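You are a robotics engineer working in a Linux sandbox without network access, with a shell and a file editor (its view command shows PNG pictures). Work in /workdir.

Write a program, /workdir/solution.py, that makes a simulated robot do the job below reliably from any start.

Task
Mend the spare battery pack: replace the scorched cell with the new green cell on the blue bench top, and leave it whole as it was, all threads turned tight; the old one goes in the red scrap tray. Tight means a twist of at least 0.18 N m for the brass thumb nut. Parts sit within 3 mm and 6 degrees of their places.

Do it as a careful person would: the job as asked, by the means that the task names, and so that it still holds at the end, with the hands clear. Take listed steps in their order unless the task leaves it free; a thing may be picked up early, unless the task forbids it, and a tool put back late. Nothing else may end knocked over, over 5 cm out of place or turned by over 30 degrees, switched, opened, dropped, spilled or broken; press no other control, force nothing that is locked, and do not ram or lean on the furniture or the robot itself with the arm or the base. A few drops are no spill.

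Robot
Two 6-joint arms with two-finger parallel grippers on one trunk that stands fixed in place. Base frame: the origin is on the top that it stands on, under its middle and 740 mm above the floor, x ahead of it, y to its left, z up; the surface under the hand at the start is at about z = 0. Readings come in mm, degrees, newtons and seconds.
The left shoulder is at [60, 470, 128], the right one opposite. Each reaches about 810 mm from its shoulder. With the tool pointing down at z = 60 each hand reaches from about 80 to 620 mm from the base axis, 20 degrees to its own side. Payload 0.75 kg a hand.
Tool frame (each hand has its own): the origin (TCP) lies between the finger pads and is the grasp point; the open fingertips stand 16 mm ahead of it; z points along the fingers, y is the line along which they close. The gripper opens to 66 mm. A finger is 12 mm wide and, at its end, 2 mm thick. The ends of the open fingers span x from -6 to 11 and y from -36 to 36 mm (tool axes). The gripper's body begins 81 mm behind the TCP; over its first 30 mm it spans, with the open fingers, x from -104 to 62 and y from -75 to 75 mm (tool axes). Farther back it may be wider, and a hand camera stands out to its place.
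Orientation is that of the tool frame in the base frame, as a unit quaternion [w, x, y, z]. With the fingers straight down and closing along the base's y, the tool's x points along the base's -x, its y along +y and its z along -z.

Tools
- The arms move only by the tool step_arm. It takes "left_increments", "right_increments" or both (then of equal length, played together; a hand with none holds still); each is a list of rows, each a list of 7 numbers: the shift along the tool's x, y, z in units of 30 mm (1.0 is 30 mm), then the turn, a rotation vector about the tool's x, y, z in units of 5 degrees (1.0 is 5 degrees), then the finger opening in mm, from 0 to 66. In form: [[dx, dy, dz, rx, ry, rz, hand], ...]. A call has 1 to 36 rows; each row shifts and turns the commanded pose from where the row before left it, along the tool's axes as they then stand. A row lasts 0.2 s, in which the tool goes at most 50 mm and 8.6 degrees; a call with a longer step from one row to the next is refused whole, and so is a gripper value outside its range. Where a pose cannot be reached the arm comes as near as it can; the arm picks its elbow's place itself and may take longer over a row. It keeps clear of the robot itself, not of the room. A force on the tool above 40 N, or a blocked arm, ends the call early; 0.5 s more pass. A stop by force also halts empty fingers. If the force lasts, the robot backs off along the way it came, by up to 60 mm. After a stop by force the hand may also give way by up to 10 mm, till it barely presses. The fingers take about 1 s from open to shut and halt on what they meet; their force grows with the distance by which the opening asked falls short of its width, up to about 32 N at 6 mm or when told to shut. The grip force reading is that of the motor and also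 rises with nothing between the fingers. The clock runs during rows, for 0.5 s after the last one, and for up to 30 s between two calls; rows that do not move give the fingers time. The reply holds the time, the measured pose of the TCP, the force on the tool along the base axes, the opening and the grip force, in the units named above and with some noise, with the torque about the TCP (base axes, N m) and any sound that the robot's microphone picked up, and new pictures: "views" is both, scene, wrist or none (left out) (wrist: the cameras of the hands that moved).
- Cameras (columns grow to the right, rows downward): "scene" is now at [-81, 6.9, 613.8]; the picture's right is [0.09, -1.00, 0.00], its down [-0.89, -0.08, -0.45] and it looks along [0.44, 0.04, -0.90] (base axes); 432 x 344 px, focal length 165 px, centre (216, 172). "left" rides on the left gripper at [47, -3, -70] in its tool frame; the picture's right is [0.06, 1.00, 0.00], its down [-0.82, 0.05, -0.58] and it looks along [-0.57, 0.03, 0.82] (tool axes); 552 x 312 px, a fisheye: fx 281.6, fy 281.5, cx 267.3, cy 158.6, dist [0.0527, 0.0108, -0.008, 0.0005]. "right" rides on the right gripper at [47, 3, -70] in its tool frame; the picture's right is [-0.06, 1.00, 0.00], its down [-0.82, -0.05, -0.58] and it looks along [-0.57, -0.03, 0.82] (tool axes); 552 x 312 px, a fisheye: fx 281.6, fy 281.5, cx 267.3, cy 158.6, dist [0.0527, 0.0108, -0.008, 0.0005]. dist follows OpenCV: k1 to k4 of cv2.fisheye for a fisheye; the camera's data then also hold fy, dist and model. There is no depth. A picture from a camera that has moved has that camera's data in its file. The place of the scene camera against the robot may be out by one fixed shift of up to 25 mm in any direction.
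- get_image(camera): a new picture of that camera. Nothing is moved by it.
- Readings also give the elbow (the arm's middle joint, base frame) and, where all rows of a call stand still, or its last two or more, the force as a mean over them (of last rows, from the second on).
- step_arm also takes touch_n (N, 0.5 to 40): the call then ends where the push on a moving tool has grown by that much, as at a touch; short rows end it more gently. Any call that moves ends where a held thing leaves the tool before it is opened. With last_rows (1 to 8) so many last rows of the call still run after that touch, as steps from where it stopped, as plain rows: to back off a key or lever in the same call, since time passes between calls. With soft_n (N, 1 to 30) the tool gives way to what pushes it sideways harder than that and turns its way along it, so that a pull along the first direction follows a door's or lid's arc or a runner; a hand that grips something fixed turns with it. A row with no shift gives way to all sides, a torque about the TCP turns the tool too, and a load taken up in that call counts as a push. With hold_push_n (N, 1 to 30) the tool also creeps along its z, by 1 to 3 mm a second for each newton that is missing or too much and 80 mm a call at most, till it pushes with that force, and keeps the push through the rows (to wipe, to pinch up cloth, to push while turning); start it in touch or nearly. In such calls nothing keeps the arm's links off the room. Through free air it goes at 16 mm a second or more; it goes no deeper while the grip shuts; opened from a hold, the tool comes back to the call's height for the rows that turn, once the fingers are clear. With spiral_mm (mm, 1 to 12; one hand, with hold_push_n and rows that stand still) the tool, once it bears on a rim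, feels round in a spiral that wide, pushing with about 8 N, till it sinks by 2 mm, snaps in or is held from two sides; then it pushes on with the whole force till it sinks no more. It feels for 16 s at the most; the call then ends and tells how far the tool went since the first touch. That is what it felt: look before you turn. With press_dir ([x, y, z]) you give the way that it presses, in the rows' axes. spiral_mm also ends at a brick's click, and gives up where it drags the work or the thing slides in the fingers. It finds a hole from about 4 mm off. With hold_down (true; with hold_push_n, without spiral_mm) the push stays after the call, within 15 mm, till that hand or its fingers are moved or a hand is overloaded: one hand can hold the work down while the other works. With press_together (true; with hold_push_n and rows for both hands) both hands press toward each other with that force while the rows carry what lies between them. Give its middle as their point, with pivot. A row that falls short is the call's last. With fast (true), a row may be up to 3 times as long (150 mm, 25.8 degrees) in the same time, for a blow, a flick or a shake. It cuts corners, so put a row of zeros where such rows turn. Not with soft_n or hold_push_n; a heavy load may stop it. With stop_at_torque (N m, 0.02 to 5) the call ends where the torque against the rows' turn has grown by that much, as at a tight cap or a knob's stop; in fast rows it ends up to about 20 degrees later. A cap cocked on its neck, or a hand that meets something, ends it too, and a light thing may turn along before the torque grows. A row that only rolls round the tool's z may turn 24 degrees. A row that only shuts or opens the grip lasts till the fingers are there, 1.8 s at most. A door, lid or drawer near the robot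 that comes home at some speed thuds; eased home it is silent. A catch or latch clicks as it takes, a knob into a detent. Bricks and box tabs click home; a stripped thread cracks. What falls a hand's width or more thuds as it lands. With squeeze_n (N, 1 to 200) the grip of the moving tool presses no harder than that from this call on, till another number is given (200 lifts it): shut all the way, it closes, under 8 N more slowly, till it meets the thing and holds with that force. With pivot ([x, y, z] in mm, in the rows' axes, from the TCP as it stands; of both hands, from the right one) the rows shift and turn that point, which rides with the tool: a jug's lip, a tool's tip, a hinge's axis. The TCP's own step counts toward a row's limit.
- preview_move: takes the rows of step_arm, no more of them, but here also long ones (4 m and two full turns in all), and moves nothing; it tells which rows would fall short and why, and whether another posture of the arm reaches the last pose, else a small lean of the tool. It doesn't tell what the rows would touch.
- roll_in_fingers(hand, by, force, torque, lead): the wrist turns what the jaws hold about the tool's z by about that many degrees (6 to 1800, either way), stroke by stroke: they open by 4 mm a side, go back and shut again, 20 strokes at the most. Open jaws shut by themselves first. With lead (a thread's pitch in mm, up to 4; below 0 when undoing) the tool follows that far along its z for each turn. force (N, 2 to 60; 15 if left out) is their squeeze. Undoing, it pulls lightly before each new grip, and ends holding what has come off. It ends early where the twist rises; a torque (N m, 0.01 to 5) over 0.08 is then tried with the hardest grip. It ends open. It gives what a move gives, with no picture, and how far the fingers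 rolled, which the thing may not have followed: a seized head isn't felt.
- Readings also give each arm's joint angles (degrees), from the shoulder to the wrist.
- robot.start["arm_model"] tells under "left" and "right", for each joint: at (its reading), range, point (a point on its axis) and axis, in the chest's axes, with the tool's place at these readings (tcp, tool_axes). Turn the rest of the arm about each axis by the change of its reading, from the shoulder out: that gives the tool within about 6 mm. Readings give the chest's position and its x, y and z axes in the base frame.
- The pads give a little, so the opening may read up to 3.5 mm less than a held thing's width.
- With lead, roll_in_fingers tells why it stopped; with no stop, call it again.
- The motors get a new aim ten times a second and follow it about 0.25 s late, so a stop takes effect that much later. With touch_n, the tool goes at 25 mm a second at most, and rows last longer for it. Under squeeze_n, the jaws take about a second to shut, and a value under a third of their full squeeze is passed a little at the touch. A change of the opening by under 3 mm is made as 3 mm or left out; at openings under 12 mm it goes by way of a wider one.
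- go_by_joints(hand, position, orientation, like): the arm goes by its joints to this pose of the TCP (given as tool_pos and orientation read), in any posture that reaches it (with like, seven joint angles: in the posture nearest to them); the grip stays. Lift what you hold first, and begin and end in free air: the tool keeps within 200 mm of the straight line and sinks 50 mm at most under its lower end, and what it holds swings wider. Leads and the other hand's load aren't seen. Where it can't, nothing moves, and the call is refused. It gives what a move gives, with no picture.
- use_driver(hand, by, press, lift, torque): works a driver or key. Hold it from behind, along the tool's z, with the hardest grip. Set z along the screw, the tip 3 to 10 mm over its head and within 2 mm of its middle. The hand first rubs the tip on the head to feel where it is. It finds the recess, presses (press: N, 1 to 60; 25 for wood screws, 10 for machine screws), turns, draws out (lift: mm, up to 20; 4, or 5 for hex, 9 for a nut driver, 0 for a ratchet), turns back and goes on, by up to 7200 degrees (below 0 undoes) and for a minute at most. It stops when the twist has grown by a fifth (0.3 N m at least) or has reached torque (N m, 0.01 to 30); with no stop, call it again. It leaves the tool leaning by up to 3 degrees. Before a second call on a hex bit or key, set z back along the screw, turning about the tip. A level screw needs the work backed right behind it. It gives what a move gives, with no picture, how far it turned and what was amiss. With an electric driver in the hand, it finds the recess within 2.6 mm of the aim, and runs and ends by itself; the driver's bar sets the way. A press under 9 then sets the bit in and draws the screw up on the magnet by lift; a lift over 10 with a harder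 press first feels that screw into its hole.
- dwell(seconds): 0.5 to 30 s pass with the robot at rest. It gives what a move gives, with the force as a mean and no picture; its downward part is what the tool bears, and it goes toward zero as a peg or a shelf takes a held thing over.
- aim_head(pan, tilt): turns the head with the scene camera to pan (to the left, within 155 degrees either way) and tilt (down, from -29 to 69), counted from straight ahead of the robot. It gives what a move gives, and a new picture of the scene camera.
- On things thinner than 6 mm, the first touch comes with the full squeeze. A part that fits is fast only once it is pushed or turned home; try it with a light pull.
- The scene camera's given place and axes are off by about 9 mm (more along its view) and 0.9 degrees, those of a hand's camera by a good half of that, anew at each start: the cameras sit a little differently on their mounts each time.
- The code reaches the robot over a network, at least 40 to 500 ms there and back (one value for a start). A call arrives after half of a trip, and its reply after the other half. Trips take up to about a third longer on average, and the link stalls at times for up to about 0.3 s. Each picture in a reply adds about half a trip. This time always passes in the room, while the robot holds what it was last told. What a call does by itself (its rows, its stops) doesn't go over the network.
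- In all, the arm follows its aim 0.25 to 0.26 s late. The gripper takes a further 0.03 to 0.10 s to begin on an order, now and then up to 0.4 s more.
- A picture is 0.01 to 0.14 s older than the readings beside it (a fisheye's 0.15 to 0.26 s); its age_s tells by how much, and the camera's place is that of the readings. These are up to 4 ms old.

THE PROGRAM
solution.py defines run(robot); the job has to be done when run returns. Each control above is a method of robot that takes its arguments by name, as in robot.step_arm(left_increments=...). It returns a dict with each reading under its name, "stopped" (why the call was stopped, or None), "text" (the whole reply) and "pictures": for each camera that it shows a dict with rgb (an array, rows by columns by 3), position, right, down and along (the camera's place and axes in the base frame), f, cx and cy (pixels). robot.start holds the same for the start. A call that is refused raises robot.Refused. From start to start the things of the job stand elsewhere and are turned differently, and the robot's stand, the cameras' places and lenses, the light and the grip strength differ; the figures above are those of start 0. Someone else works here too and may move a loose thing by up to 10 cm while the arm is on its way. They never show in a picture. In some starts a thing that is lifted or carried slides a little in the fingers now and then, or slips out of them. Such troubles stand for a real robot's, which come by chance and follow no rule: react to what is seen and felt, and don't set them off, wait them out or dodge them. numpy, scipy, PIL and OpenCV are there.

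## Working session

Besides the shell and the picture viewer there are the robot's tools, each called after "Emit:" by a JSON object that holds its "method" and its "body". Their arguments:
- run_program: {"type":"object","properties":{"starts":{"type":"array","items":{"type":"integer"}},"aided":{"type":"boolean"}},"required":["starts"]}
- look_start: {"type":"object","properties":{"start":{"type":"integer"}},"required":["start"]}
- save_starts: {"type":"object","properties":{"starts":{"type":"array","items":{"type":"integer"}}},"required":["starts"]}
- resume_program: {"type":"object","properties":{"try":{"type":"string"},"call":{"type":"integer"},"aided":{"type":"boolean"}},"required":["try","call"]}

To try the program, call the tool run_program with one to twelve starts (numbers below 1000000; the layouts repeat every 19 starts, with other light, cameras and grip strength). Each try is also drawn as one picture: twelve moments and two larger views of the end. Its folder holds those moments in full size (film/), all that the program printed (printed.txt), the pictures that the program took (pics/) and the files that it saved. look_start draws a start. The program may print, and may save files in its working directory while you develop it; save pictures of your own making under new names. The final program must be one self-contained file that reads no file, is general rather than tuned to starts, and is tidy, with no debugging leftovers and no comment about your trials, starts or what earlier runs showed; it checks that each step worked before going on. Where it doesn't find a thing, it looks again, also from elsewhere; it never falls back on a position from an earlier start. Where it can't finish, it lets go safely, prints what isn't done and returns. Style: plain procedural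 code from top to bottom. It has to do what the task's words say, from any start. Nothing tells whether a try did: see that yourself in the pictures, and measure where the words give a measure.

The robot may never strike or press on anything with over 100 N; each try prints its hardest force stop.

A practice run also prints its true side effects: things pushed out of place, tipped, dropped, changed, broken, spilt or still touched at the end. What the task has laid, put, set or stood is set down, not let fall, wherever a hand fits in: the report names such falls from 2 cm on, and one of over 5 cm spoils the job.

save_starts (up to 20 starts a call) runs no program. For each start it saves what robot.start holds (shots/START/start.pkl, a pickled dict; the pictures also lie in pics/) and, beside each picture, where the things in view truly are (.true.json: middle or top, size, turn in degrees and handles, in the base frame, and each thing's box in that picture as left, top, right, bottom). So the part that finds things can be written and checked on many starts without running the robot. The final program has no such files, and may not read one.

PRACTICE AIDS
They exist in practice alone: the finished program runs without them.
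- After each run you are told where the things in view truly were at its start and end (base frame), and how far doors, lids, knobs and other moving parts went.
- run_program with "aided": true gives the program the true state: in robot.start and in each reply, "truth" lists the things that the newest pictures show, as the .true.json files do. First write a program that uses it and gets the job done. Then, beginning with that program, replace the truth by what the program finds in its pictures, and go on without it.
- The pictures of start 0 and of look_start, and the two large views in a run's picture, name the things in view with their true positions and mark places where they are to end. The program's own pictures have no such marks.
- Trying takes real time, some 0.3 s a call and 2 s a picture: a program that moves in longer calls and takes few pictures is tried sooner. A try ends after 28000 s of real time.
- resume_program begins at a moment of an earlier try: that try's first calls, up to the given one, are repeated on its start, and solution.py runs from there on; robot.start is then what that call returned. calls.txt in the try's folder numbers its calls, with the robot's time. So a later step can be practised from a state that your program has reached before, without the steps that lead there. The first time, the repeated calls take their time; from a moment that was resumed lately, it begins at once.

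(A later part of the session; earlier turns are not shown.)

View /workdir/dev/a.png

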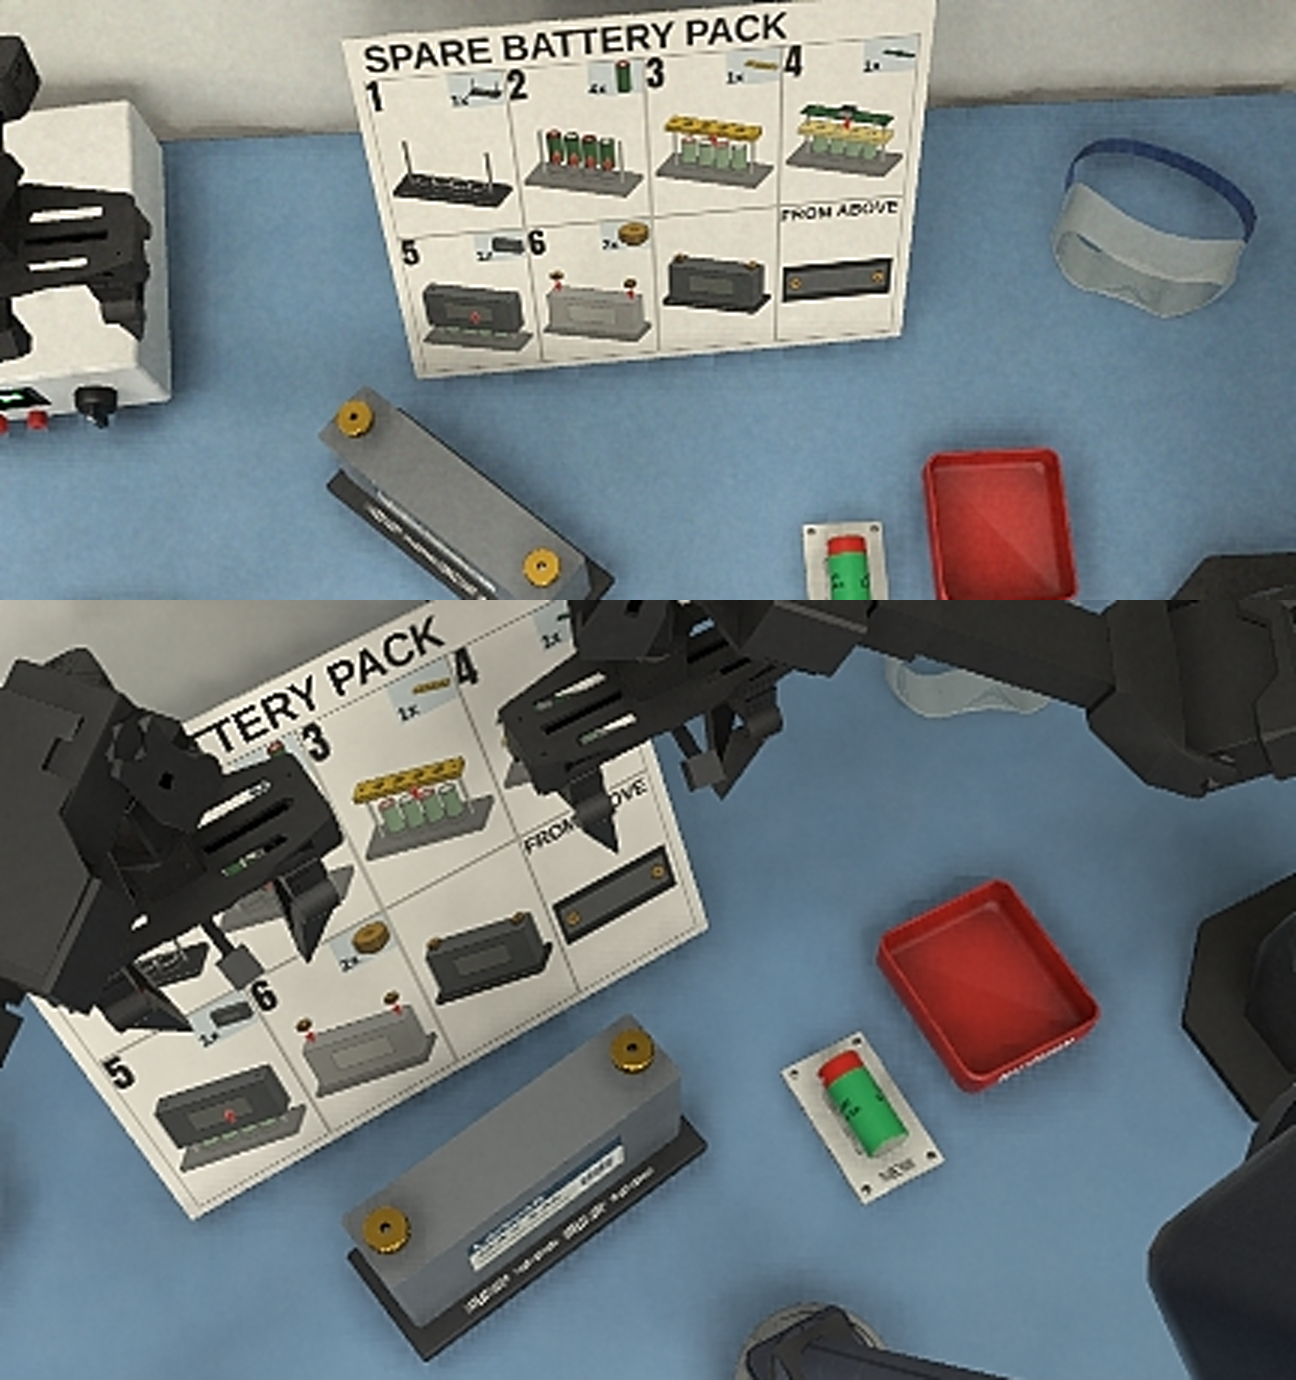

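```bash
cd /workdir; cat > dev/lib0.py <<'EOF'
import numpy as np, cv2, json, pickle
from scipy.spatial.transform import Rotation as Rot
np.set_printoptions(suppress=True, precision=2, linewidth=200)
DOWN = np.array([[-1.,0,0],[0,1,0],[0,0,-1]])
def rz(d): return Rot.from_euler('z', d, degrees=True).as_matrix()
def ry(d): return Rot.from_euler('y', d, degrees=True).as_matrix()
def rx(d): return Rot.from_euler('x', d, degrees=True).as_matrix()
def quat2R(q): return Rot.from_quat([q[1],q[2],q[3],q[0]]).as_matrix()
class S: pass
def init(robot):
    S.robot=robot; S.last=robot.start; S.grip={h:min(66,robot.start[h+'_gripper_width']) for h in ('left','right')}
    S.log=[]
def pose(h): return np.array(S.last[h+'_tool_pos']), quat2R(S.last[h+'_orientation'])
def rows_to(p0,R0,p1,R1,grip,step=30,turn=7):
    rv=Rot.from_matrix(R0.T@R1).as_rotvec()
    n=int(max(1,np.ceil(np.linalg.norm(p1-p0)/step),np.ceil(np.degrees(np.linalg.norm(rv))/turn)))
    rows=[];R=R0
    for i in range(n):
        rows.append(list(R.T@(p1-p0)/n/30)+list(np.degrees(rv)/n/5)+[grip])
        R=R@Rot.from_rotvec(rv/n).as_matrix()
    return [[float(v) for v in r] for r in rows]
def step(h,rows,**kw):
    S.last=S.robot.step_arm(**{h+'_increments':rows},**kw); S.log.append(S.last); return S.last
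def show(h,tag=''):
    p,R=pose(h); r=S.last
    print(tag,h,'t',r['time_s'],'p',p,'rot',Rot.from_matrix(R@DOWN.T).as_euler('xyz',degrees=True),'F',r[h+'_ft_force'],'T',r[h+'_torque'],'w',r[h+'_gripper_width'],r[h+'_grasp_force'],'stop',r['stopped'])
def go(h,p,R=None,step_=30,**kw):
    p0,R0=pose(h)
    if R is None: R=R0
    rows=rows_to(p0,R0,np.array(p,float),R,S.grip[h],step_)
    while rows:
        step(h,rows[:36],**kw); rows=rows[36:]
    show(h,'go %s'%np.array(p))
    return S.last
def pic(c):
    r=S.robot.get_image(camera=c); S.log.append(r); return r
def dump():
    pickle.dump(S.log,open('log.pkl','wb'))
EOF
cat dev/lib0.py > solution.py; cat >> solution.py <<'EOF'
def run(robot):
    init(robot)
    print(robot.start.get('truth'))
    h='left'
    go(h,[250,300,300],DOWN)
    print(S.last['text'])
    step(h,[[0,0,0,0,0,0,66]]*3); show(h,'still')
    step(h,[[0,0,0,0,0,0,66]]*3); show(h,'still')
    r=pic(h); print(r.keys()); print(r['text']); print(r.get('truth'))
    Rl=ry(-25)@DOWN
    for p in ([330,220,250],[330,100,250],[330,0,250],[360,200,220],[360,100,220]):
        go(h,p,Rl); pic(h)
    go(h,[250,200,280],DOWN)
    go(h,[130,200,220],DOWN); pic(h)
    go(h,[170,250,170],DOWN); pic(h)
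    dump()
EOF
```

```text
(no output)
```

Emit:
{"method": "run_program", "body": {"starts": [7], "aided": true}}

```text
start 7: the program ran to its end; ended at 24 s after 19 calls; force stops 0; side effects: none; picture: runs/003_start7/film.png
truly, at the start (base frame, mm): battery pack base middle [211.0, 180.0, 63.0], turned -132.0 degrees; green cell middle [152.0, -129.0, 22.0], turned -90.0 degrees; battery pack hood middle [211.0, 180.0, 65.0], turned -132.0 degrees; brass thumb nut middle [272.0, 249.0, 124.0], turned -132.0 degrees; brass thumb nut middle [150.0, 111.0, 124.0], turned -132.0 degrees; scrap top [190.0, -255.0, 4.0], turned -90.0 degrees; bench meter range knob middle [324.0, 479.0, 50.0], turned to 0.0 degrees (shut 0.0, open 180.0); safety goggles middle [460.0, -420.0, 37.0], turned -115.0 degrees; bench meter middle [445.0, 550.0, 45.0], turned -85.0 degrees; red scrap tray middle [190.0, -255.0, 16.0], turned -90.0 degrees
truly, at the end (base frame, mm): battery pack base middle [211.0, 180.0, 63.0], turned -132.0 degrees; green cell middle [152.0, -129.0, 22.0], turned -90.0 degrees; battery pack hood middle [211.0, 180.0, 65.0], turned -132.0 degrees; brass thumb nut middle [272.0, 249.0, 124.0], turned -132.0 degrees; brass thumb nut middle [150.0, 111.0, 124.0], turned -132.0 degrees; scrap top [190.0, -255.0, 4.0], turned -90.0 degrees; bench meter range knob middle [324.0, 479.0, 50.0], turned to 0.0 degrees (shut 0.0, open 180.0); safety goggles middle [460.0, -420.0, 37.0], turned -115.0 degrees; battery leaflet middle [457.0, 19.0, 133.0], turned -87.0 degrees; red scrap tray middle [190.0, -255.0, 16.0], turned -90.0 degrees; bench meter middle [445.0, 550.0, 45.0], turned -85.0 degrees
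truly, parts that move: bench meter range knob turns from 0 (shut) to 180 (open) degrees: 0 at the start, 0 to 0 on the way, 0 at the end
.0, 32.0, 70.0], 'yaw': -90.0, 'tilt': 90, 'foot_top_z': [5.0, 39.0]}, {'name': 'battery pack hood', 'centre': [211.0, 180.0, 65.0], 'size': [221.0, 55.0, 102.0], 'yaw': -132.0, 'tilt': 0, 'foot_top_z': [14.0, 116.0]}, {'name': 'brass thumb nut', 'centre': [272.0, 249.0, 124.0], 'size': [26.0, 26.0, 16.0], 'yaw': -132.0, 'tilt': 0, 'foot_top_z': [116.0, 132.0]}, {'name': 'brass thumb nut', 'centre': [150.0, 111.0, 124.0], 'size': [26.0, 26.0, 16.0], 'yaw': -132.0, 'tilt': 0, 'foot_top_z': [116.0, 132.0]}, {'name': 'scrap', 'top': [190.0, -255.0, 4.0], 'size': [104.0, 124.0], 'yaw': -90.0}, {'name': 'bench meter range knob', 'centre': [324.0, 479.0, 50.0], 'handles': [[325.0, 479.0, 50.0]], 'moves': 'turns', 'axis': [1.0, 0.09, 0.0], 'pivot': [335.0, 480.0, 50.0], 'now': 0.0, 'shut_open': [0.0, 180.0]}, {'name': 'safety goggles', 'centre': [460.0, -420.0, 37.0], 'size': [164.0, 159.0, 76.0], 'yaw': -115.0, 'tilt': 1, 'foot_top_z': [-1.0, 76.0]}, {'name': 'red scrap tray', 'centre': [190.0, -255.0, 16.0], 'size': [110.0, 130.0, 32.0], 'yaw': -90.0, 'tilt': 0, 'foot_top_z': [0.0, 32.0]}, {'name': 'battery leaflet', 'centre': [457.0, 19.0, 133.0], 'size': [420.0, 193.0, 265.0], 'yaw': -87.0, 'tilt': 0, 'foot_top_z': [0.0, 265.0]}, {'name': 'bench meter', 'centre': [445.0, 550.0, 45.0], 'size': [220.0, 259.0, 90.0], 'yaw': -85.0, 'tilt': 0, 'foot_top_z': [0.0, 90.0]}]
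go [330 220 250] left t 6.6 p [328.8 220.1 250.4] rot [ -0.4  -24.35   0.2 ] F [0.7, -0.5, 2.0] T [0.02, 0.1, 0.06] w 66.0 0.0 stop None
go [330 100 250] left t 9.0 p [329.8 101.4 242.3] rot [  1.04 -24.95  -0.47] F [-1.1, 4.7, -3.2] T [-0.08, -0.01, -0.1] w 66.0 0.1 stop None
go [330   0 250] left t 11.3 p [330.7  -2.2 251.7] rot [  0.   -24.96   0.  ] F [-2.5, 6.3, -2.8] T [-0.09, 0.01, -0.08] w 66.0 0.1 stop None
go [360 200 220] left t 14.1 p [361.8 198.7 216.1] rot [  0.59 -24.71  -0.01] F [2.6, -3.3, 1.5] T [0.11, 0.04, -0.02] w 66.0 0.1 stop None
go [360 100 220] left t 16.3 p [355.9 103.1 224.1] rot [ -0.53 -25.29  -0.23] F [-2.3, 4.3, -1.9] T [-0.12, 0.03, -0.08] w 66.0 0.0 stop None
go [250 200 280] left t 19.0 p [253.5 194.9 276.7] rot [ 0.34 -0.34  0.11] F [2.4, -3.8, 1.4] T [-0.1, -0.13, 0.03] w 66.0 0.0 stop None
go [130 200 220] left t 20.9 p [130.6 201.8 222.5] rot [ 0.23 -0.23 -0.  ] F [0.7, -4.2, 2.7] T [0.11, -0.04, 0.01] w 66.0 0.1 stop None
go [170 250 170] left t 22.9 p [167.9 248.5 170.2] rot [-0.23  0.23 -0.  ] F [1.9, -4.9, 1.5] T [0.12, -0.01, -0.02] w 66.0 0.1 stop None
```

```bash
cd /workdir; ls -R runs/003_start7; cat runs/003_start7/calls.txt; cut -c1-400 runs/003_start7/printed.txt | head -50
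```

```text
runs/003_start7:
calls.txt
film
film.png
log.pkl
pics
printed.txt
solution.py

runs/003_start7/film:
00_0s.png
01_0s.png
02_7s.png
03_7s.png
04_7s.png
05_12s.png
06_12s.png
07_19s.png
08_19s.png
09_19s.png
10_24s.png
11_24s.png

runs/003_start7/pics:
000_left.json
000_left.png
000_right.json
000_right.png
000_scene.json
000_scene.png
004_left.json
004_left.png
007_left.json
007_left.png
009_left.json
009_left.png
011_left.json
011_left.png
014_left.json
014_left.png
016_left.json
016_left.png
020_left.json
020_left.png
022_left.json
022_left.png
1 1.3 s step_arm
2 2.8 s step_arm
3 4.2 s step_arm
4 4.6 s get_image
5 6.6 s step_arm
6 7.0 s get_image
7 9.0 s step_arm
8 9.3 s get_image
9 11.3 s step_arm
10 11.7 s get_image
11 14.1 s step_arm
12 14.4 s get_image
13 16.3 s step_arm
14 16.6 s get_image
15 19.0 s step_arm
16 20.9 s step_arm
17 21.3 s get_image
18 22.9 s step_arm
19 23.3 s get_image
[{'name': 'battery pack base', 'centre': [211.0, 180.0, 63.0], 'size': [240.0, 92.0, 126.0], 'yaw': -132.0, 'tilt': 0, 'foot_top_z': [0.0, 126.0]}, {'name': 'green cell', 'centre': [152.0, -129.0, 22.0], 'size': [32.0, 32.0, 70.0], 'yaw': -90.0, 'tilt': 90, 'foot_top_z': [5.0, 39.0]}, {'name': 'battery pack hood', 'centre': [211.0, 180.0, 65.0], 'size': [221.0, 55.0, 102.0], 'yaw': -132.0, 'tilt':
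go [250 300 300] left t 1.3 p [249.6 300.9 303.1] rot [-0.34 -0.34  0.12] F [-0.8, 0.4, 2.7] T [0.06, 0.12, 0.0] w 66.0 0.0 stop None
time_s: 1.3
left_tool_pos: [249.6, 300.9, 303.1]
left_orientation: [0.003, -0.001, 1.0, -0.003]
left_ft_force: [-0.8, 0.4, 2.7]
left_torque: [0.06, 0.12, 0.0]
left_gripper_width: 66.0
left_grasp_force: 0.0
left_joint angles: [41.8, -18.6, 0.0, 94.8, 0.0, 103.3, 41.8]
left_elbow: [31.1, 496.0, 431.1]
right_tool_pos: [300.7, -470.2, 325.1]
right_orientation: [-0.005, 0.002, 1.0, -0.001]
right_ft_force: [-2.0, 0.1, -0.1]
right_torque: [0.0, -0.08, 0.03]
right_gripper_width: 66.0
right_grasp_force: 0.1
right_joint angles: [0.0, -19.1, 0.0, 90.9, -0.1, 108.9, 0.1]
right_elbow: [18.1, -470.1, 431.0]
left joints allow a turn about the tool's z of: [210.0, -130.0]
chest position: [0.0, -0.0, 128.0]
chest axes: [[1.0, 0.0, 0.0], [0.0, 1.0, 0.0], [0.0, 0.0, 1.0]]
still left t 2.8 p [249.8 300.8 302.4] rot [-0.11 -0.46  0.  ] F [0.0, 0.1, 1.4] T [0.05, 0.1, 0.01] w 66.0 0.0 stop None
still left t 4.2 p [249.8 300.8 302.2] rot [-0.11 -0.46  0.  ] F [0.0, 0.3, 1.2] T [0.02, 0.09, -0.04] w 66.0 0.0 stop None
dict_keys(['stopped', 'text', 'taken', 'truth', 'pictures'])
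taken
[{'name': 'battery pack base', 'centre': [211.0, 180.0, 63.0], 'size': [240.0, 92.0, 126.0], 'yaw': -132.0, 'tilt': 0, 'foot_top_z': [0.0, 126.0]}, {'name': 'green cell', 'centre': [152.0, -129.0, 22.0], 'size': [32.0, 32.0, 70.0], 'yaw': -90.0, 'tilt': 90, 'foot_top_z': [5.0, 39.0]}, {'name': 'battery pack hood', 'centre': [211.0, 180.0, 65.0], 'size': [221.0, 55.0, 102.0], 'yaw': -132.0, 'tilt':
go [330 220 250] left t 6.6 p [328.8 220.1 250.4] rot [ -0.4  -24.35   0.2 ] F [0.7, -0.5, 2.0] T [0.02, 0.1, 0.06] w 66.0 0.0 stop None
go [330 100 250] left t 9.0 p [329.8 101.4 242.3] rot [  1.04 -24.95  -0.47] F [-1.1, 4.7, -3.2] T [-0.08, -0.01, -0.1] w 66.0 0.1 stop None
go [330   0 250] left t 11.3 p [330.7  -2.2 251.7] rot [  0.   -24.96   0.  ] F [-2.5, 6.3, -2.8] T [-0.09, 0.01, -0.08] w 66.0 0.1 stop None
go [360 200 220] left t 14.1 p [361.8 198.7 216.1] rot [  0.59 -24.71  -0.01] F [2.6, -3.3, 1.5] T [0.11, 0.04, -0.02] w 66.0 0.1 stop None
go [360 100 220] left t 16.3 p [355.9 103.1 224.1] rot [ -0.53 -25.29  -0.23] F [-2.3, 4.3, -1.9] T [-0.12, 0.03, -0.08] w 66.0 0.0 stop None
go [250 200 280] left t 19.0 p [253.5 194.9 276.7] rot [ 0.34 -0.34  0.11] F [2.4, -3.8, 1.4] T [-0.1, -0.13, 0.03] w 66.0 0.0 stop None
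go [130 200 220] left t 20.9 p [130.6 201.8 222.5] rot [ 0.23 -0.23 -0.  ] F [0.7, -4.2, 2.7] T [0.11, -0.04, 0.01] w 66.0 0.1 stop None
go [170 250 170] left t 22.9 p [167.9 248.5 170.2] rot [-0.23  0.23 -0.  ] F [1.9, -4.9, 1.5] T [0.12, -0.01, -0.02] w 66.0 0.1 stop None
```

View /workdir/runs/003_start7/film.png

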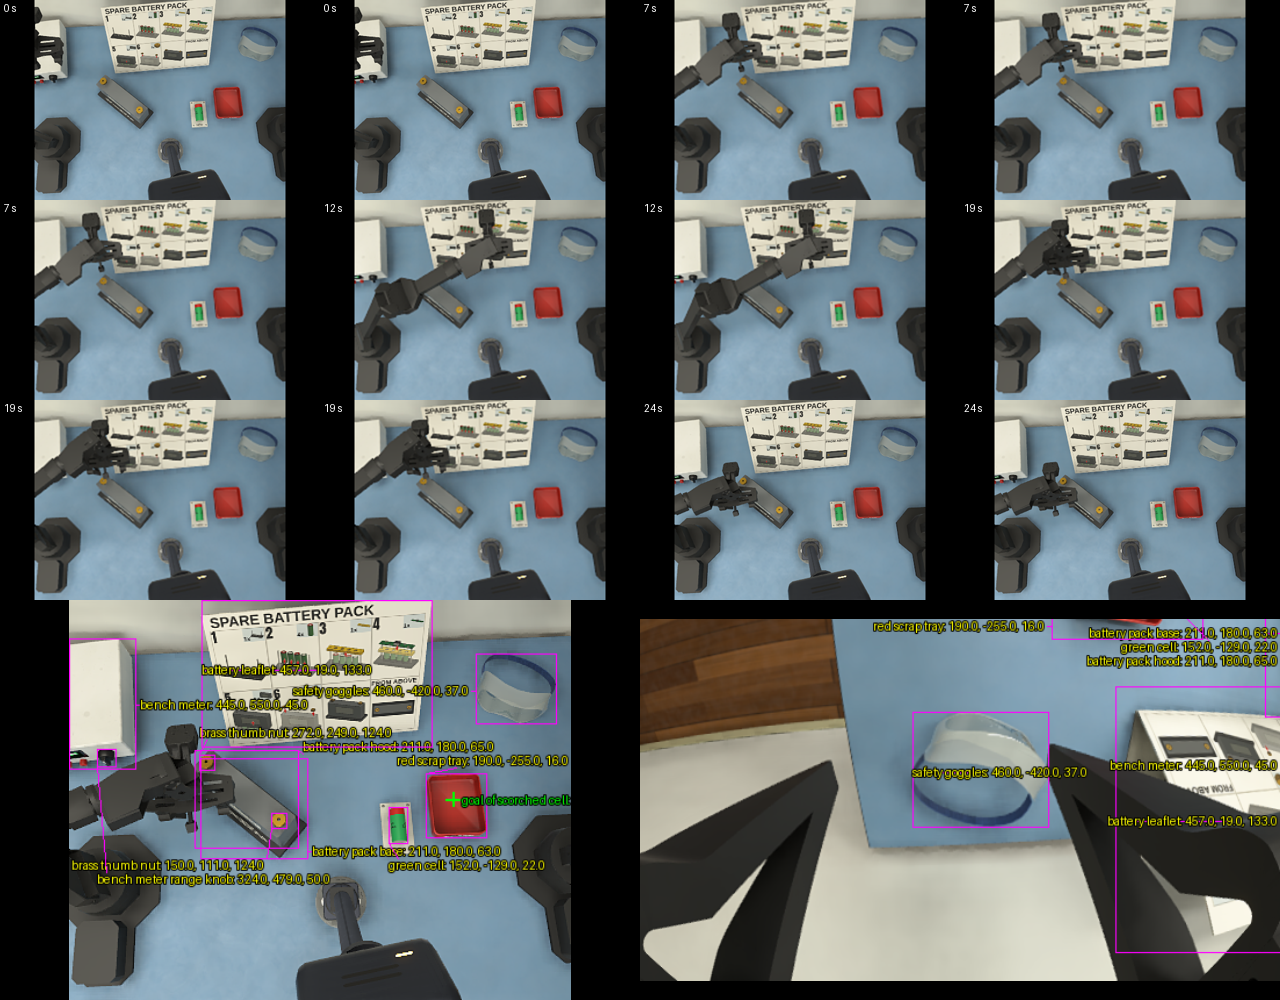

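```bash
cd /workdir; cat > dev/mont.py <<'EOF'
import sys, cv2, numpy as np
def mont(files, out, cols=2, scale=1.5, rot=True, label=True):
    ims=[]
    for f in files:
        a=cv2.imread(f) if isinstance(f,str) else f
        if isinstance(f,str) and rot and ('left' in f or 'right' in f): a=a[::-1,::-1].copy()
        a=cv2.resize(a,None,fx=scale,fy=scale,interpolation=cv2.INTER_CUBIC if scale>=1 else cv2.INTER_AREA)
        if label and isinstance(f,str): cv2.putText(a,f.split('/')[-1][:-4],(4,16),cv2.FONT_HERSHEY_SIMPLEX,0.55,(0,255,255),1,cv2.LINE_AA)
        ims.append(a)
    H=max(i.shape[0] for i in ims); W=max(i.shape[1] for i in ims)
    rows=(len(ims)+cols-1)//cols
    M=np.zeros((rows*H,cols*W,3),np.uint8)
    for k,a in enumerate(ims):
        M[k//cols*H:k//cols*H+a.shape[0],k%cols*W:k%cols*W+a.shape[1]]=a
    cv2.imwrite(out,M)
if __name__=='__main__':
    import argparse
    p=argparse.ArgumentParser(); p.add_argument('files',nargs='+'); p.add_argument('-o',default='/workdir/dev/a.png'); p.add_argument('-c',type=int,default=2); p.add_argument('-s',type=float,default=1.5); p.add_argument('--norot',action='store_true')
    a=p.parse_args(); mont(a.files,a.o,a.c,a.s,not a.norot)
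EOF
python3 dev/mont.py runs/003_start7/pics/0{09,11,16,20,22,04}_left.png
```

```text
(no output)
```

View /workdir/dev/a.png

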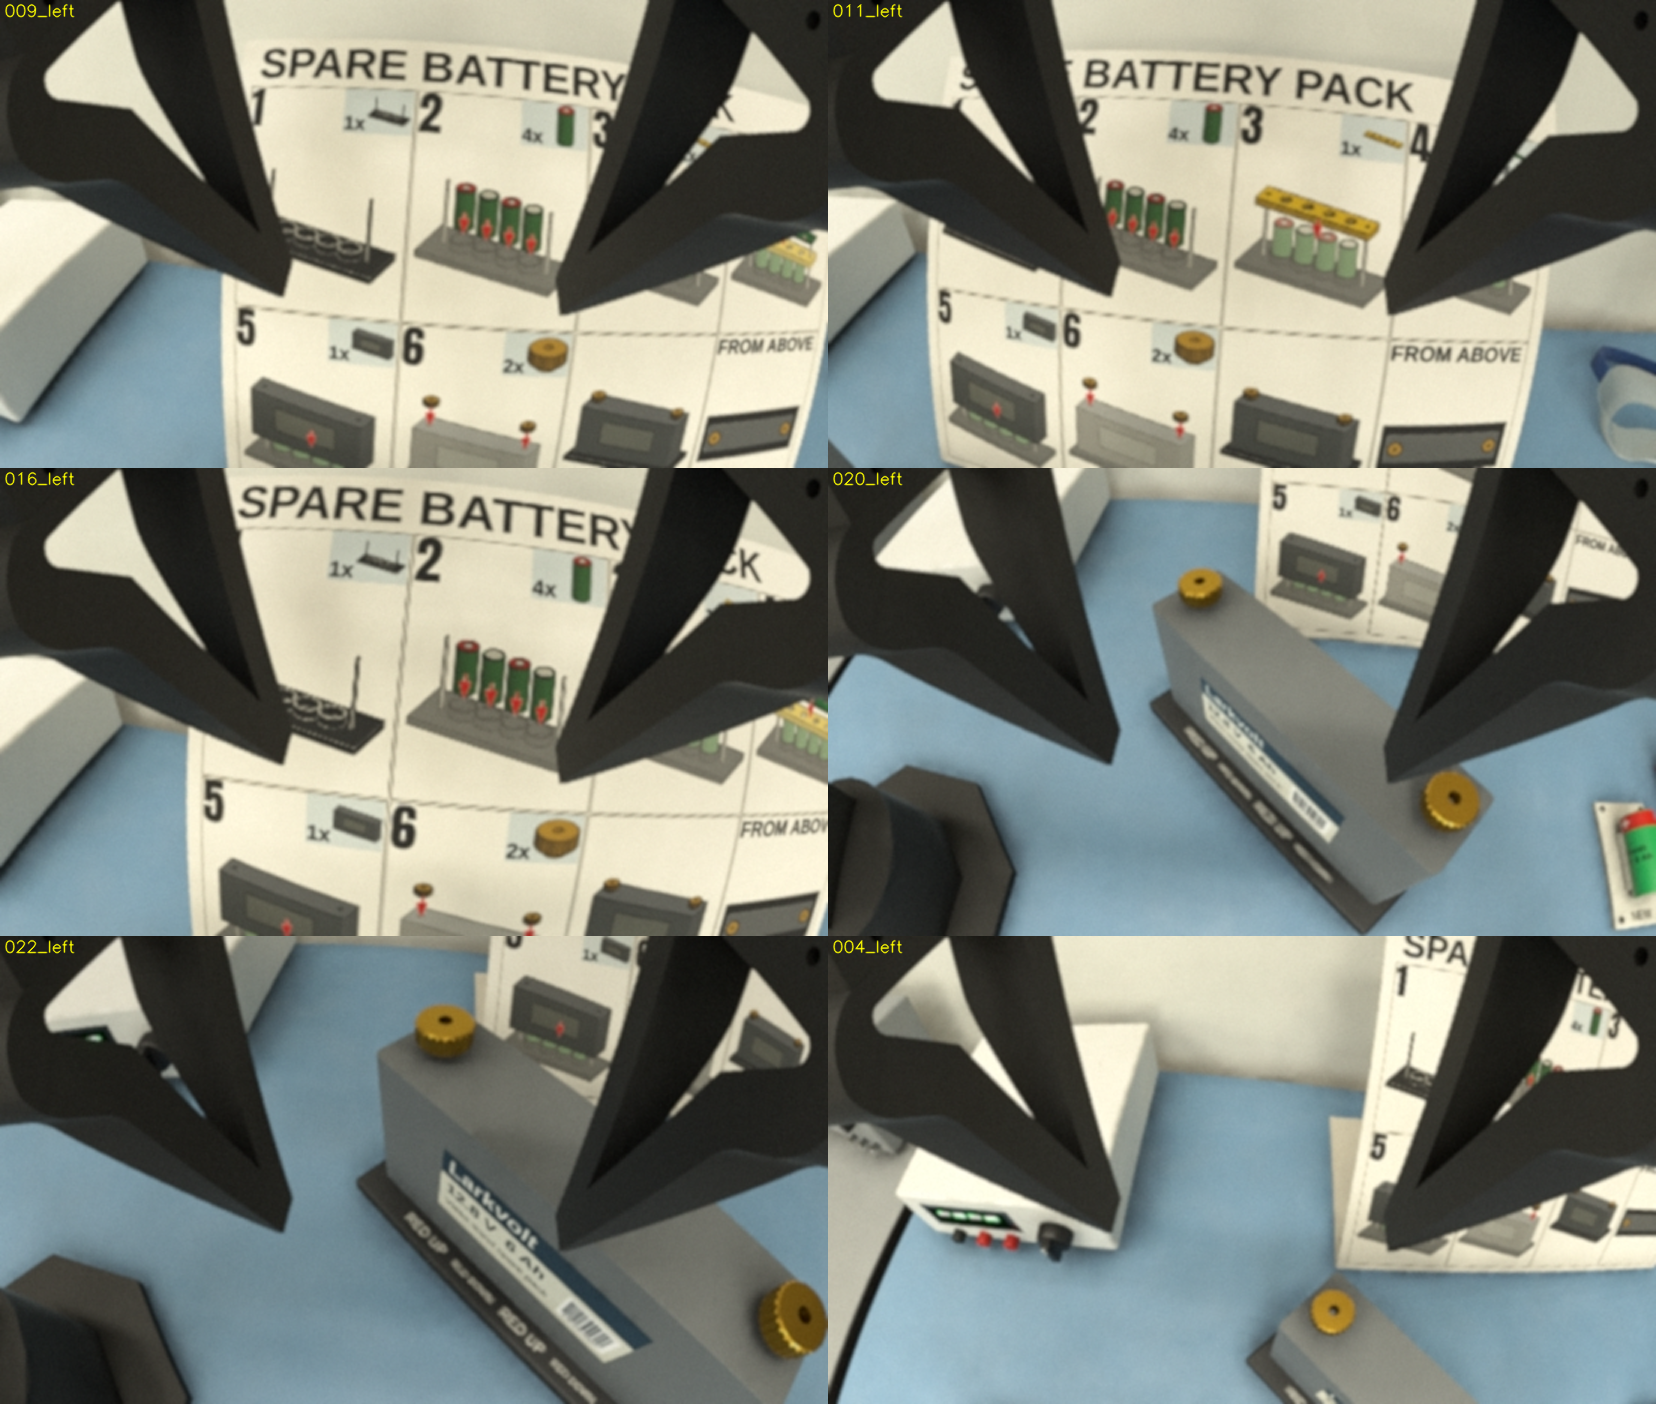

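```bash
cd /workdir; cat > dev/vis.py <<'EOF'
import numpy as np, cv2, json, pickle
from scipy.spatial.transform import Rotation as Rot
np.set_printoptions(suppress=True, precision=2, linewidth=200)
def rz(d): return Rot.from_euler('z', d, degrees=True).as_matrix()
def camT(p):
    R=np.array([p['right'],p['down'],p['along']]).T
    u,_,v=np.linalg.svd(R); return np.array(p['position'],float), u@v
def proj_c(p,X):
    X=np.asarray(X,float)
    if p.get('model')=='fisheye':
        r=np.hypot(X[...,0],X[...,1])+1e-9; th=np.arctan2(r,X[...,2]); k=p['dist']; t2=th*th
        d=th*(1+t2*(k[0]+t2*(k[1]+t2*(k[2]+t2*k[3]))))/r
        return np.stack([p['cx']+p['f']*X[...,0]*d,p['cy']+p['fy']*X[...,1]*d],-1)
    return np.stack([p['cx']+p['f']*X[...,0]/X[...,2],p['cy']+p['f']*X[...,1]/X[...,2]],-1)
def proj(p,X,T=None):
    c,R=T or camT(p); return proj_c(p,(np.asarray(X)-c)@R)
def ray_c(p,uv):
    uv=np.asarray(uv,float)
    x=(uv[...,0]-p['cx'])/p['f']; y=(uv[...,1]-p['cy'])/p.get('fy',p['f'])
    if p.get('model')=='fisheye':
        rd=np.hypot(x,y)+1e-9; th=rd.copy(); k=p['dist']
        for _ in range(10):
            t2=th*th; th=rd/(1+t2*(k[0]+t2*(k[1]+t2*(k[2]+t2*k[3]))))
        return np.stack([x/rd*np.sin(th),y/rd*np.sin(th),np.cos(th)],-1)
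    v=np.stack([x,y,np.ones_like(x)],-1); return v/np.linalg.norm(v,axis=-1,keepdims=True)
def box_lines(c,s,yaw):
    out=[]
    for ax in range(3):
        for a in(-1,1):
            for b in(-1,1):
                P=np.zeros((20,3)); P[:,ax]=np.linspace(-1,1,20); P[:,(ax+1)%3]=a; P[:,(ax+2)%3]=b
                out.append(np.array(c)+(P*np.array(s)/2)@rz(yaw).T)
    return out
def circ(c,r):
    t=np.linspace(0,2*np.pi,40); return np.array(c)+r*np.stack([np.cos(t),np.sin(t),0*t],1)
def draw(p,lines,T=None,s=2,col=(0,255,0),img=None):
    if img is None: img=cv2.resize(p['rgb'][...,::-1].copy(),None,fx=s,fy=s,interpolation=cv2.INTER_CUBIC)
    for L in lines:
        uv=(proj(p,L,T)+0.5)*s-0.5
        cv2.polylines(img,[np.round(np.clip(uv,-1e4,1e4)*16).astype(np.int32)],False,col,1,cv2.LINE_AA,4)
    return img
EOF
cat > dev/t1.py <<'EOF'
from vis import *
from mont import mont
L=pickle.load(open('../runs/003_start7/log.pkl','rb'))
ps=[r['pictures']['left'] for r in L if r.get('pictures')]
lines=box_lines([211,180,65],[221,55,102],-132)+box_lines([211,180,5],[240,92,10],-132)+[circ([272,249,132],13),circ([150,111,132],13)]
mont([draw(ps[i],lines,s=1.5)[::-1,::-1].copy() for i in (0,-2,-1)],'a.png',2,1)
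EOF
cd dev; python3 t1.py
```

```text
(no output)
```

View /workdir/dev/a.png

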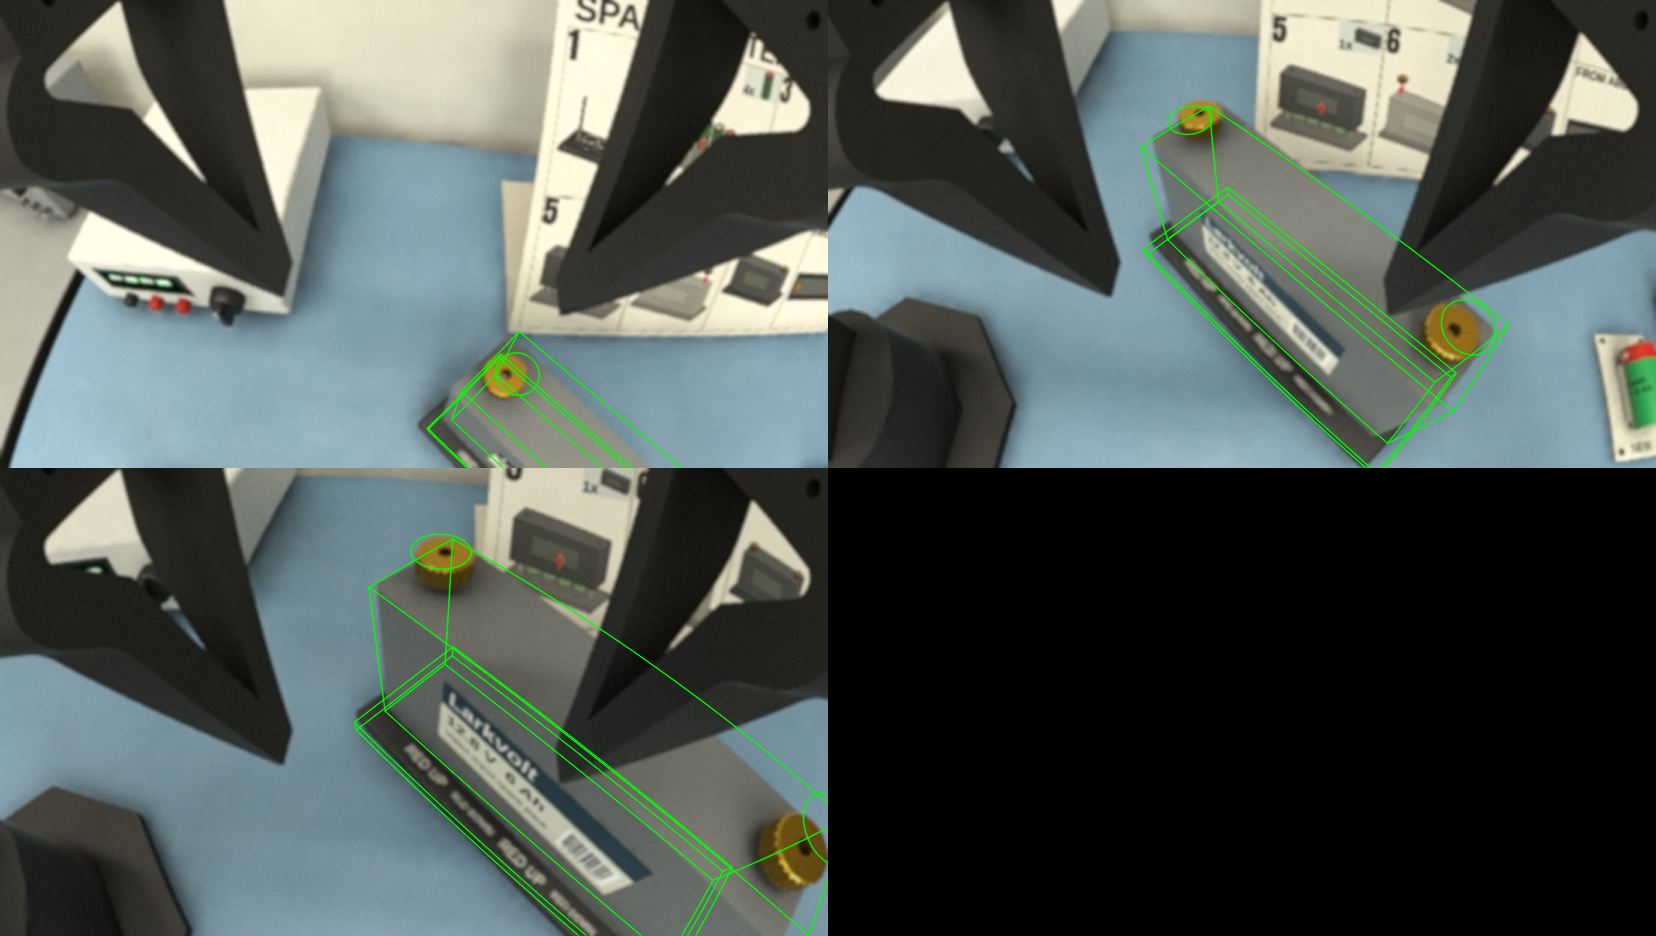

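```bash
cd /workdir; cat dev/lib0.py > solution.py; cat >> solution.py <<'EOF'
def run(robot):
    init(robot)
    h='left'
    pc,Rc=pose(h)
    def rel(d,Rn=None,n=None,tag='',**kw):
        nonlocal pc,Rc
        Rn=Rc if Rn is None else Rn
        rows=rows_to(pc,Rc,pc+np.array(d,float),Rn,66)
        step(h,rows,**kw); pc=pc+np.array(d,float); Rc=Rn
        p,R=pose(h); S.last['cmd']=(pc.copy(),Rc.copy())
        print(tag,d,'t',S.last['time_s'],'cmd',pc,'err',p-pc,Rot.from_matrix(R@Rc.T).as_rotvec(degrees=True),'q',S.last[h+'_joint angles'],'F',S.last[h+'_ft_force'])
    rel(np.array([200,180,250])-pc,DOWN)
    rel([0,0,0]); rel([0,0,0])
    for i in range(8): rel([1,0,0])
    for i in range(8): rel([-1,0,0])
    for i in range(8): rel([0,0,1])
    for i in range(8): rel([0,0,-1])
    for i in range(2):
        rel([40,0,0]); rel([-40,0,0]); rel([0,40,0]); rel([0,-40,0]); rel([0,0,40]); rel([0,0,-40])
    robot.dwell(seconds=10)
    rel([0,0,0])
    dump()
EOF
```

```text
(no output)
```

Emit:
{"method": "run_program", "body": {"starts": [7]}}

```text
start 7: the program ran to its end; ended at 65 s after 49 calls; force stops 0; side effects: none; picture: runs/004_start7/film.png
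truly, at the start (base frame, mm): battery pack base middle [211.0, 180.0, 63.0], turned -132.0 degrees; green cell middle [152.0, -129.0, 22.0], turned -90.0 degrees; battery pack hood middle [211.0, 180.0, 65.0], turned -132.0 degrees; brass thumb nut middle [272.0, 249.0, 124.0], turned -132.0 degrees; brass thumb nut middle [150.0, 111.0, 124.0], turned -132.0 degrees; scrap top [190.0, -255.0, 4.0], turned -90.0 degrees; bench meter range knob middle [324.0, 479.0, 50.0], turned to 0.0 degrees (shut 0.0, open 180.0); safety goggles middle [460.0, -420.0, 37.0], turned -115.0 degrees; bench meter middle [445.0, 550.0, 45.0], turned -85.0 degrees; red scrap tray middle [190.0, -255.0, 16.0], turned -90.0 degrees
truly, at the end (base frame, mm): battery pack base middle [211.0, 180.0, 63.0], turned -132.0 degrees; green cell middle [152.0, -129.0, 22.0], turned -90.0 degrees; battery pack hood middle [211.0, 180.0, 65.0], turned -132.0 degrees; brass thumb nut middle [272.0, 249.0, 124.0], turned -132.0 degrees; brass thumb nut middle [150.0, 111.0, 124.0], turned -132.0 degrees; scrap top [190.0, -255.0, 4.0], turned -90.0 degrees; safety goggles middle [460.0, -420.0, 37.0], turned -115.0 degrees; battery leaflet middle [457.0, 19.0, 133.0], turned -87.0 degrees; bench meter range knob middle [324.0, 479.0, 50.0], turned to 0.0 degrees (shut 0.0, open 180.0); red scrap tray middle [190.0, -255.0, 16.0], turned -90.0 degrees
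truly, parts that move: bench meter range knob turns from 0 (shut) to 180 (open) degrees: 0 at the start, 0 to 0 on the way, 0 at the end
-1.3] [0.46 0.11 0.11] q [64.2, -6.5, 0.0, 92.7, -0.1, 94.3, 64.3] F [2.2, -3.2, 2.4]
 [0, 0, -1] t 34.9 cmd [200. 180. 253.] err [ 1.3 -0.5 -0.4] [0.46 0.   0.11] q [64.2, -6.5, 0.0, 92.7, -0.1, 94.2, 64.3] F [1.1, -3.0, 1.9]
 [0, 0, -1] t 36.0 cmd [200. 180. 252.] err [ 1.3 -0.5 -0.8] [0.46 0.   0.23] q [64.2, -6.5, 0.0, 93.0, -0.1, 94.0, 64.3] F [1.1, -3.2, 2.4]
 [0, 0, -1] t 37.0 cmd [200. 180. 251.] err [ 1.3 -0.7  0.1] [0.46 0.   0.23] q [64.2, -6.5, 0.0, 93.0, -0.1, 93.9, 64.3] F [1.4, -2.4, 2.9]
 [0, 0, -1] t 38.1 cmd [200. 180. 250.] err [ 1.4 -0.8  0.3] [0.34 0.   0.23] q [64.2, -6.5, 0.0, 93.2, -0.1, 93.7, 64.3] F [1.3, -2.6, 3.2]
 [40, 0, 0] t 39.4 cmd [240. 180. 250.] err [-1.   1.7 -1.5] [0.34 0.   0.11] q [58.3, -3.5, 0.0, 90.2, -0.1, 93.7, 58.3] F [-3.2, 3.8, -3.4]
 [-40, 0, 0] t 40.6 cmd [200. 180. 250.] err [ 2.7 -1.1 -4.1] [1.03 0.34 0.11] q [64.0, -6.0, 0.0, 93.5, -0.1, 93.5, 64.0] F [2.7, -4.8, 2.2]
 [0, 40, 0] t 41.9 cmd [200. 220. 250.] err [ 0.4 -1.5 -2.8] [0.8  0.23 0.11] q [61.0, -12.8, 0.0, 100.3, -0.1, 93.3, 61.0] F [1.2, -3.6, 1.7]
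 [0, -40, 0] t 43.1 cmd [200. 180. 250.] err [ 0.1  3.6 -2.3] [0.57 0.11 0.11] q [64.0, -7.2, 0.0, 94.5, -0.2, 93.4, 64.1] F [-1.7, 2.6, -2.4]
 [0, 0, 40] t 44.4 cmd [200. 180. 290.] err [ 0.9  1.8 -2.1] [0.34 0.   0.23] q [64.1, -6.2, 0.0, 85.6, -0.2, 100.9, 64.2] F [-1.4, 4.0, -3.0]
 [0, 0, -40] t 45.6 cmd [200. 180. 250.] err [ 2.1 -0.9 -2. ] [0.8  0.23 0.23] q [64.1, -6.2, 0.0, 93.3, -0.2, 93.7, 64.2] F [1.6, -3.4, 1.2]
 [40, 0, 0] t 46.9 cmd [240. 180. 250.] err [-1.5  0.9 -1.8] [0.34 0.   0.11] q [58.4, -3.4, 0.0, 90.2, -0.1, 93.6, 58.5] F [-2.4, 2.9, -2.8]
 [-40, 0, 0] t 48.1 cmd [200. 180. 250.] err [ 2.6 -2.2 -3.8] [1.03 0.23 0.11] q [64.1, -5.8, 0.0, 93.3, -0.2, 93.5, 64.1] F [2.7, -4.5, 2.2]
 [0, 40, 0] t 49.4 cmd [200. 220. 250.] err [ 0.2 -1.7 -2.5] [0.69 0.23 0.11] q [61.0, -12.9, 0.0, 100.3, -0.1, 93.3, 61.1] F [1.8, -3.8, 2.0]
 [0, -40, 0] t 50.6 cmd [200. 180. 250.] err [-0.7  3.  -1.8] [0.57 0.11 0.11] q [64.2, -7.2, 0.0, 94.4, -0.2, 93.4, 64.2] F [-1.4, 3.4, -2.0]
 [0, 0, 40] t 51.8 cmd [200. 180. 290.] err [ 0.1  1.3 -2.1] [0.46 0.   0.23] q [64.2, -6.2, 0.0, 85.6, -0.2, 100.9, 64.3] F [-0.7, 3.7, -2.4]
 [0, 0, -40] t 53.1 cmd [200. 180. 250.] err [ 1.5 -1.2 -2. ] [0.8  0.23 0.23] q [64.2, -6.2, 0.0, 93.3, -0.2, 93.7, 64.3] F [1.8, -3.4, 2.2]
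 [0, 0, 0] t 65.0 cmd [200. 180. 250.] err [ 1.1 -0.6 -2.6] [0.8  0.11 0.23] q [64.2, -6.3, 0.0, 93.6, -0.2, 93.5, 64.3] F [1.7, -2.0, 0.9]
```

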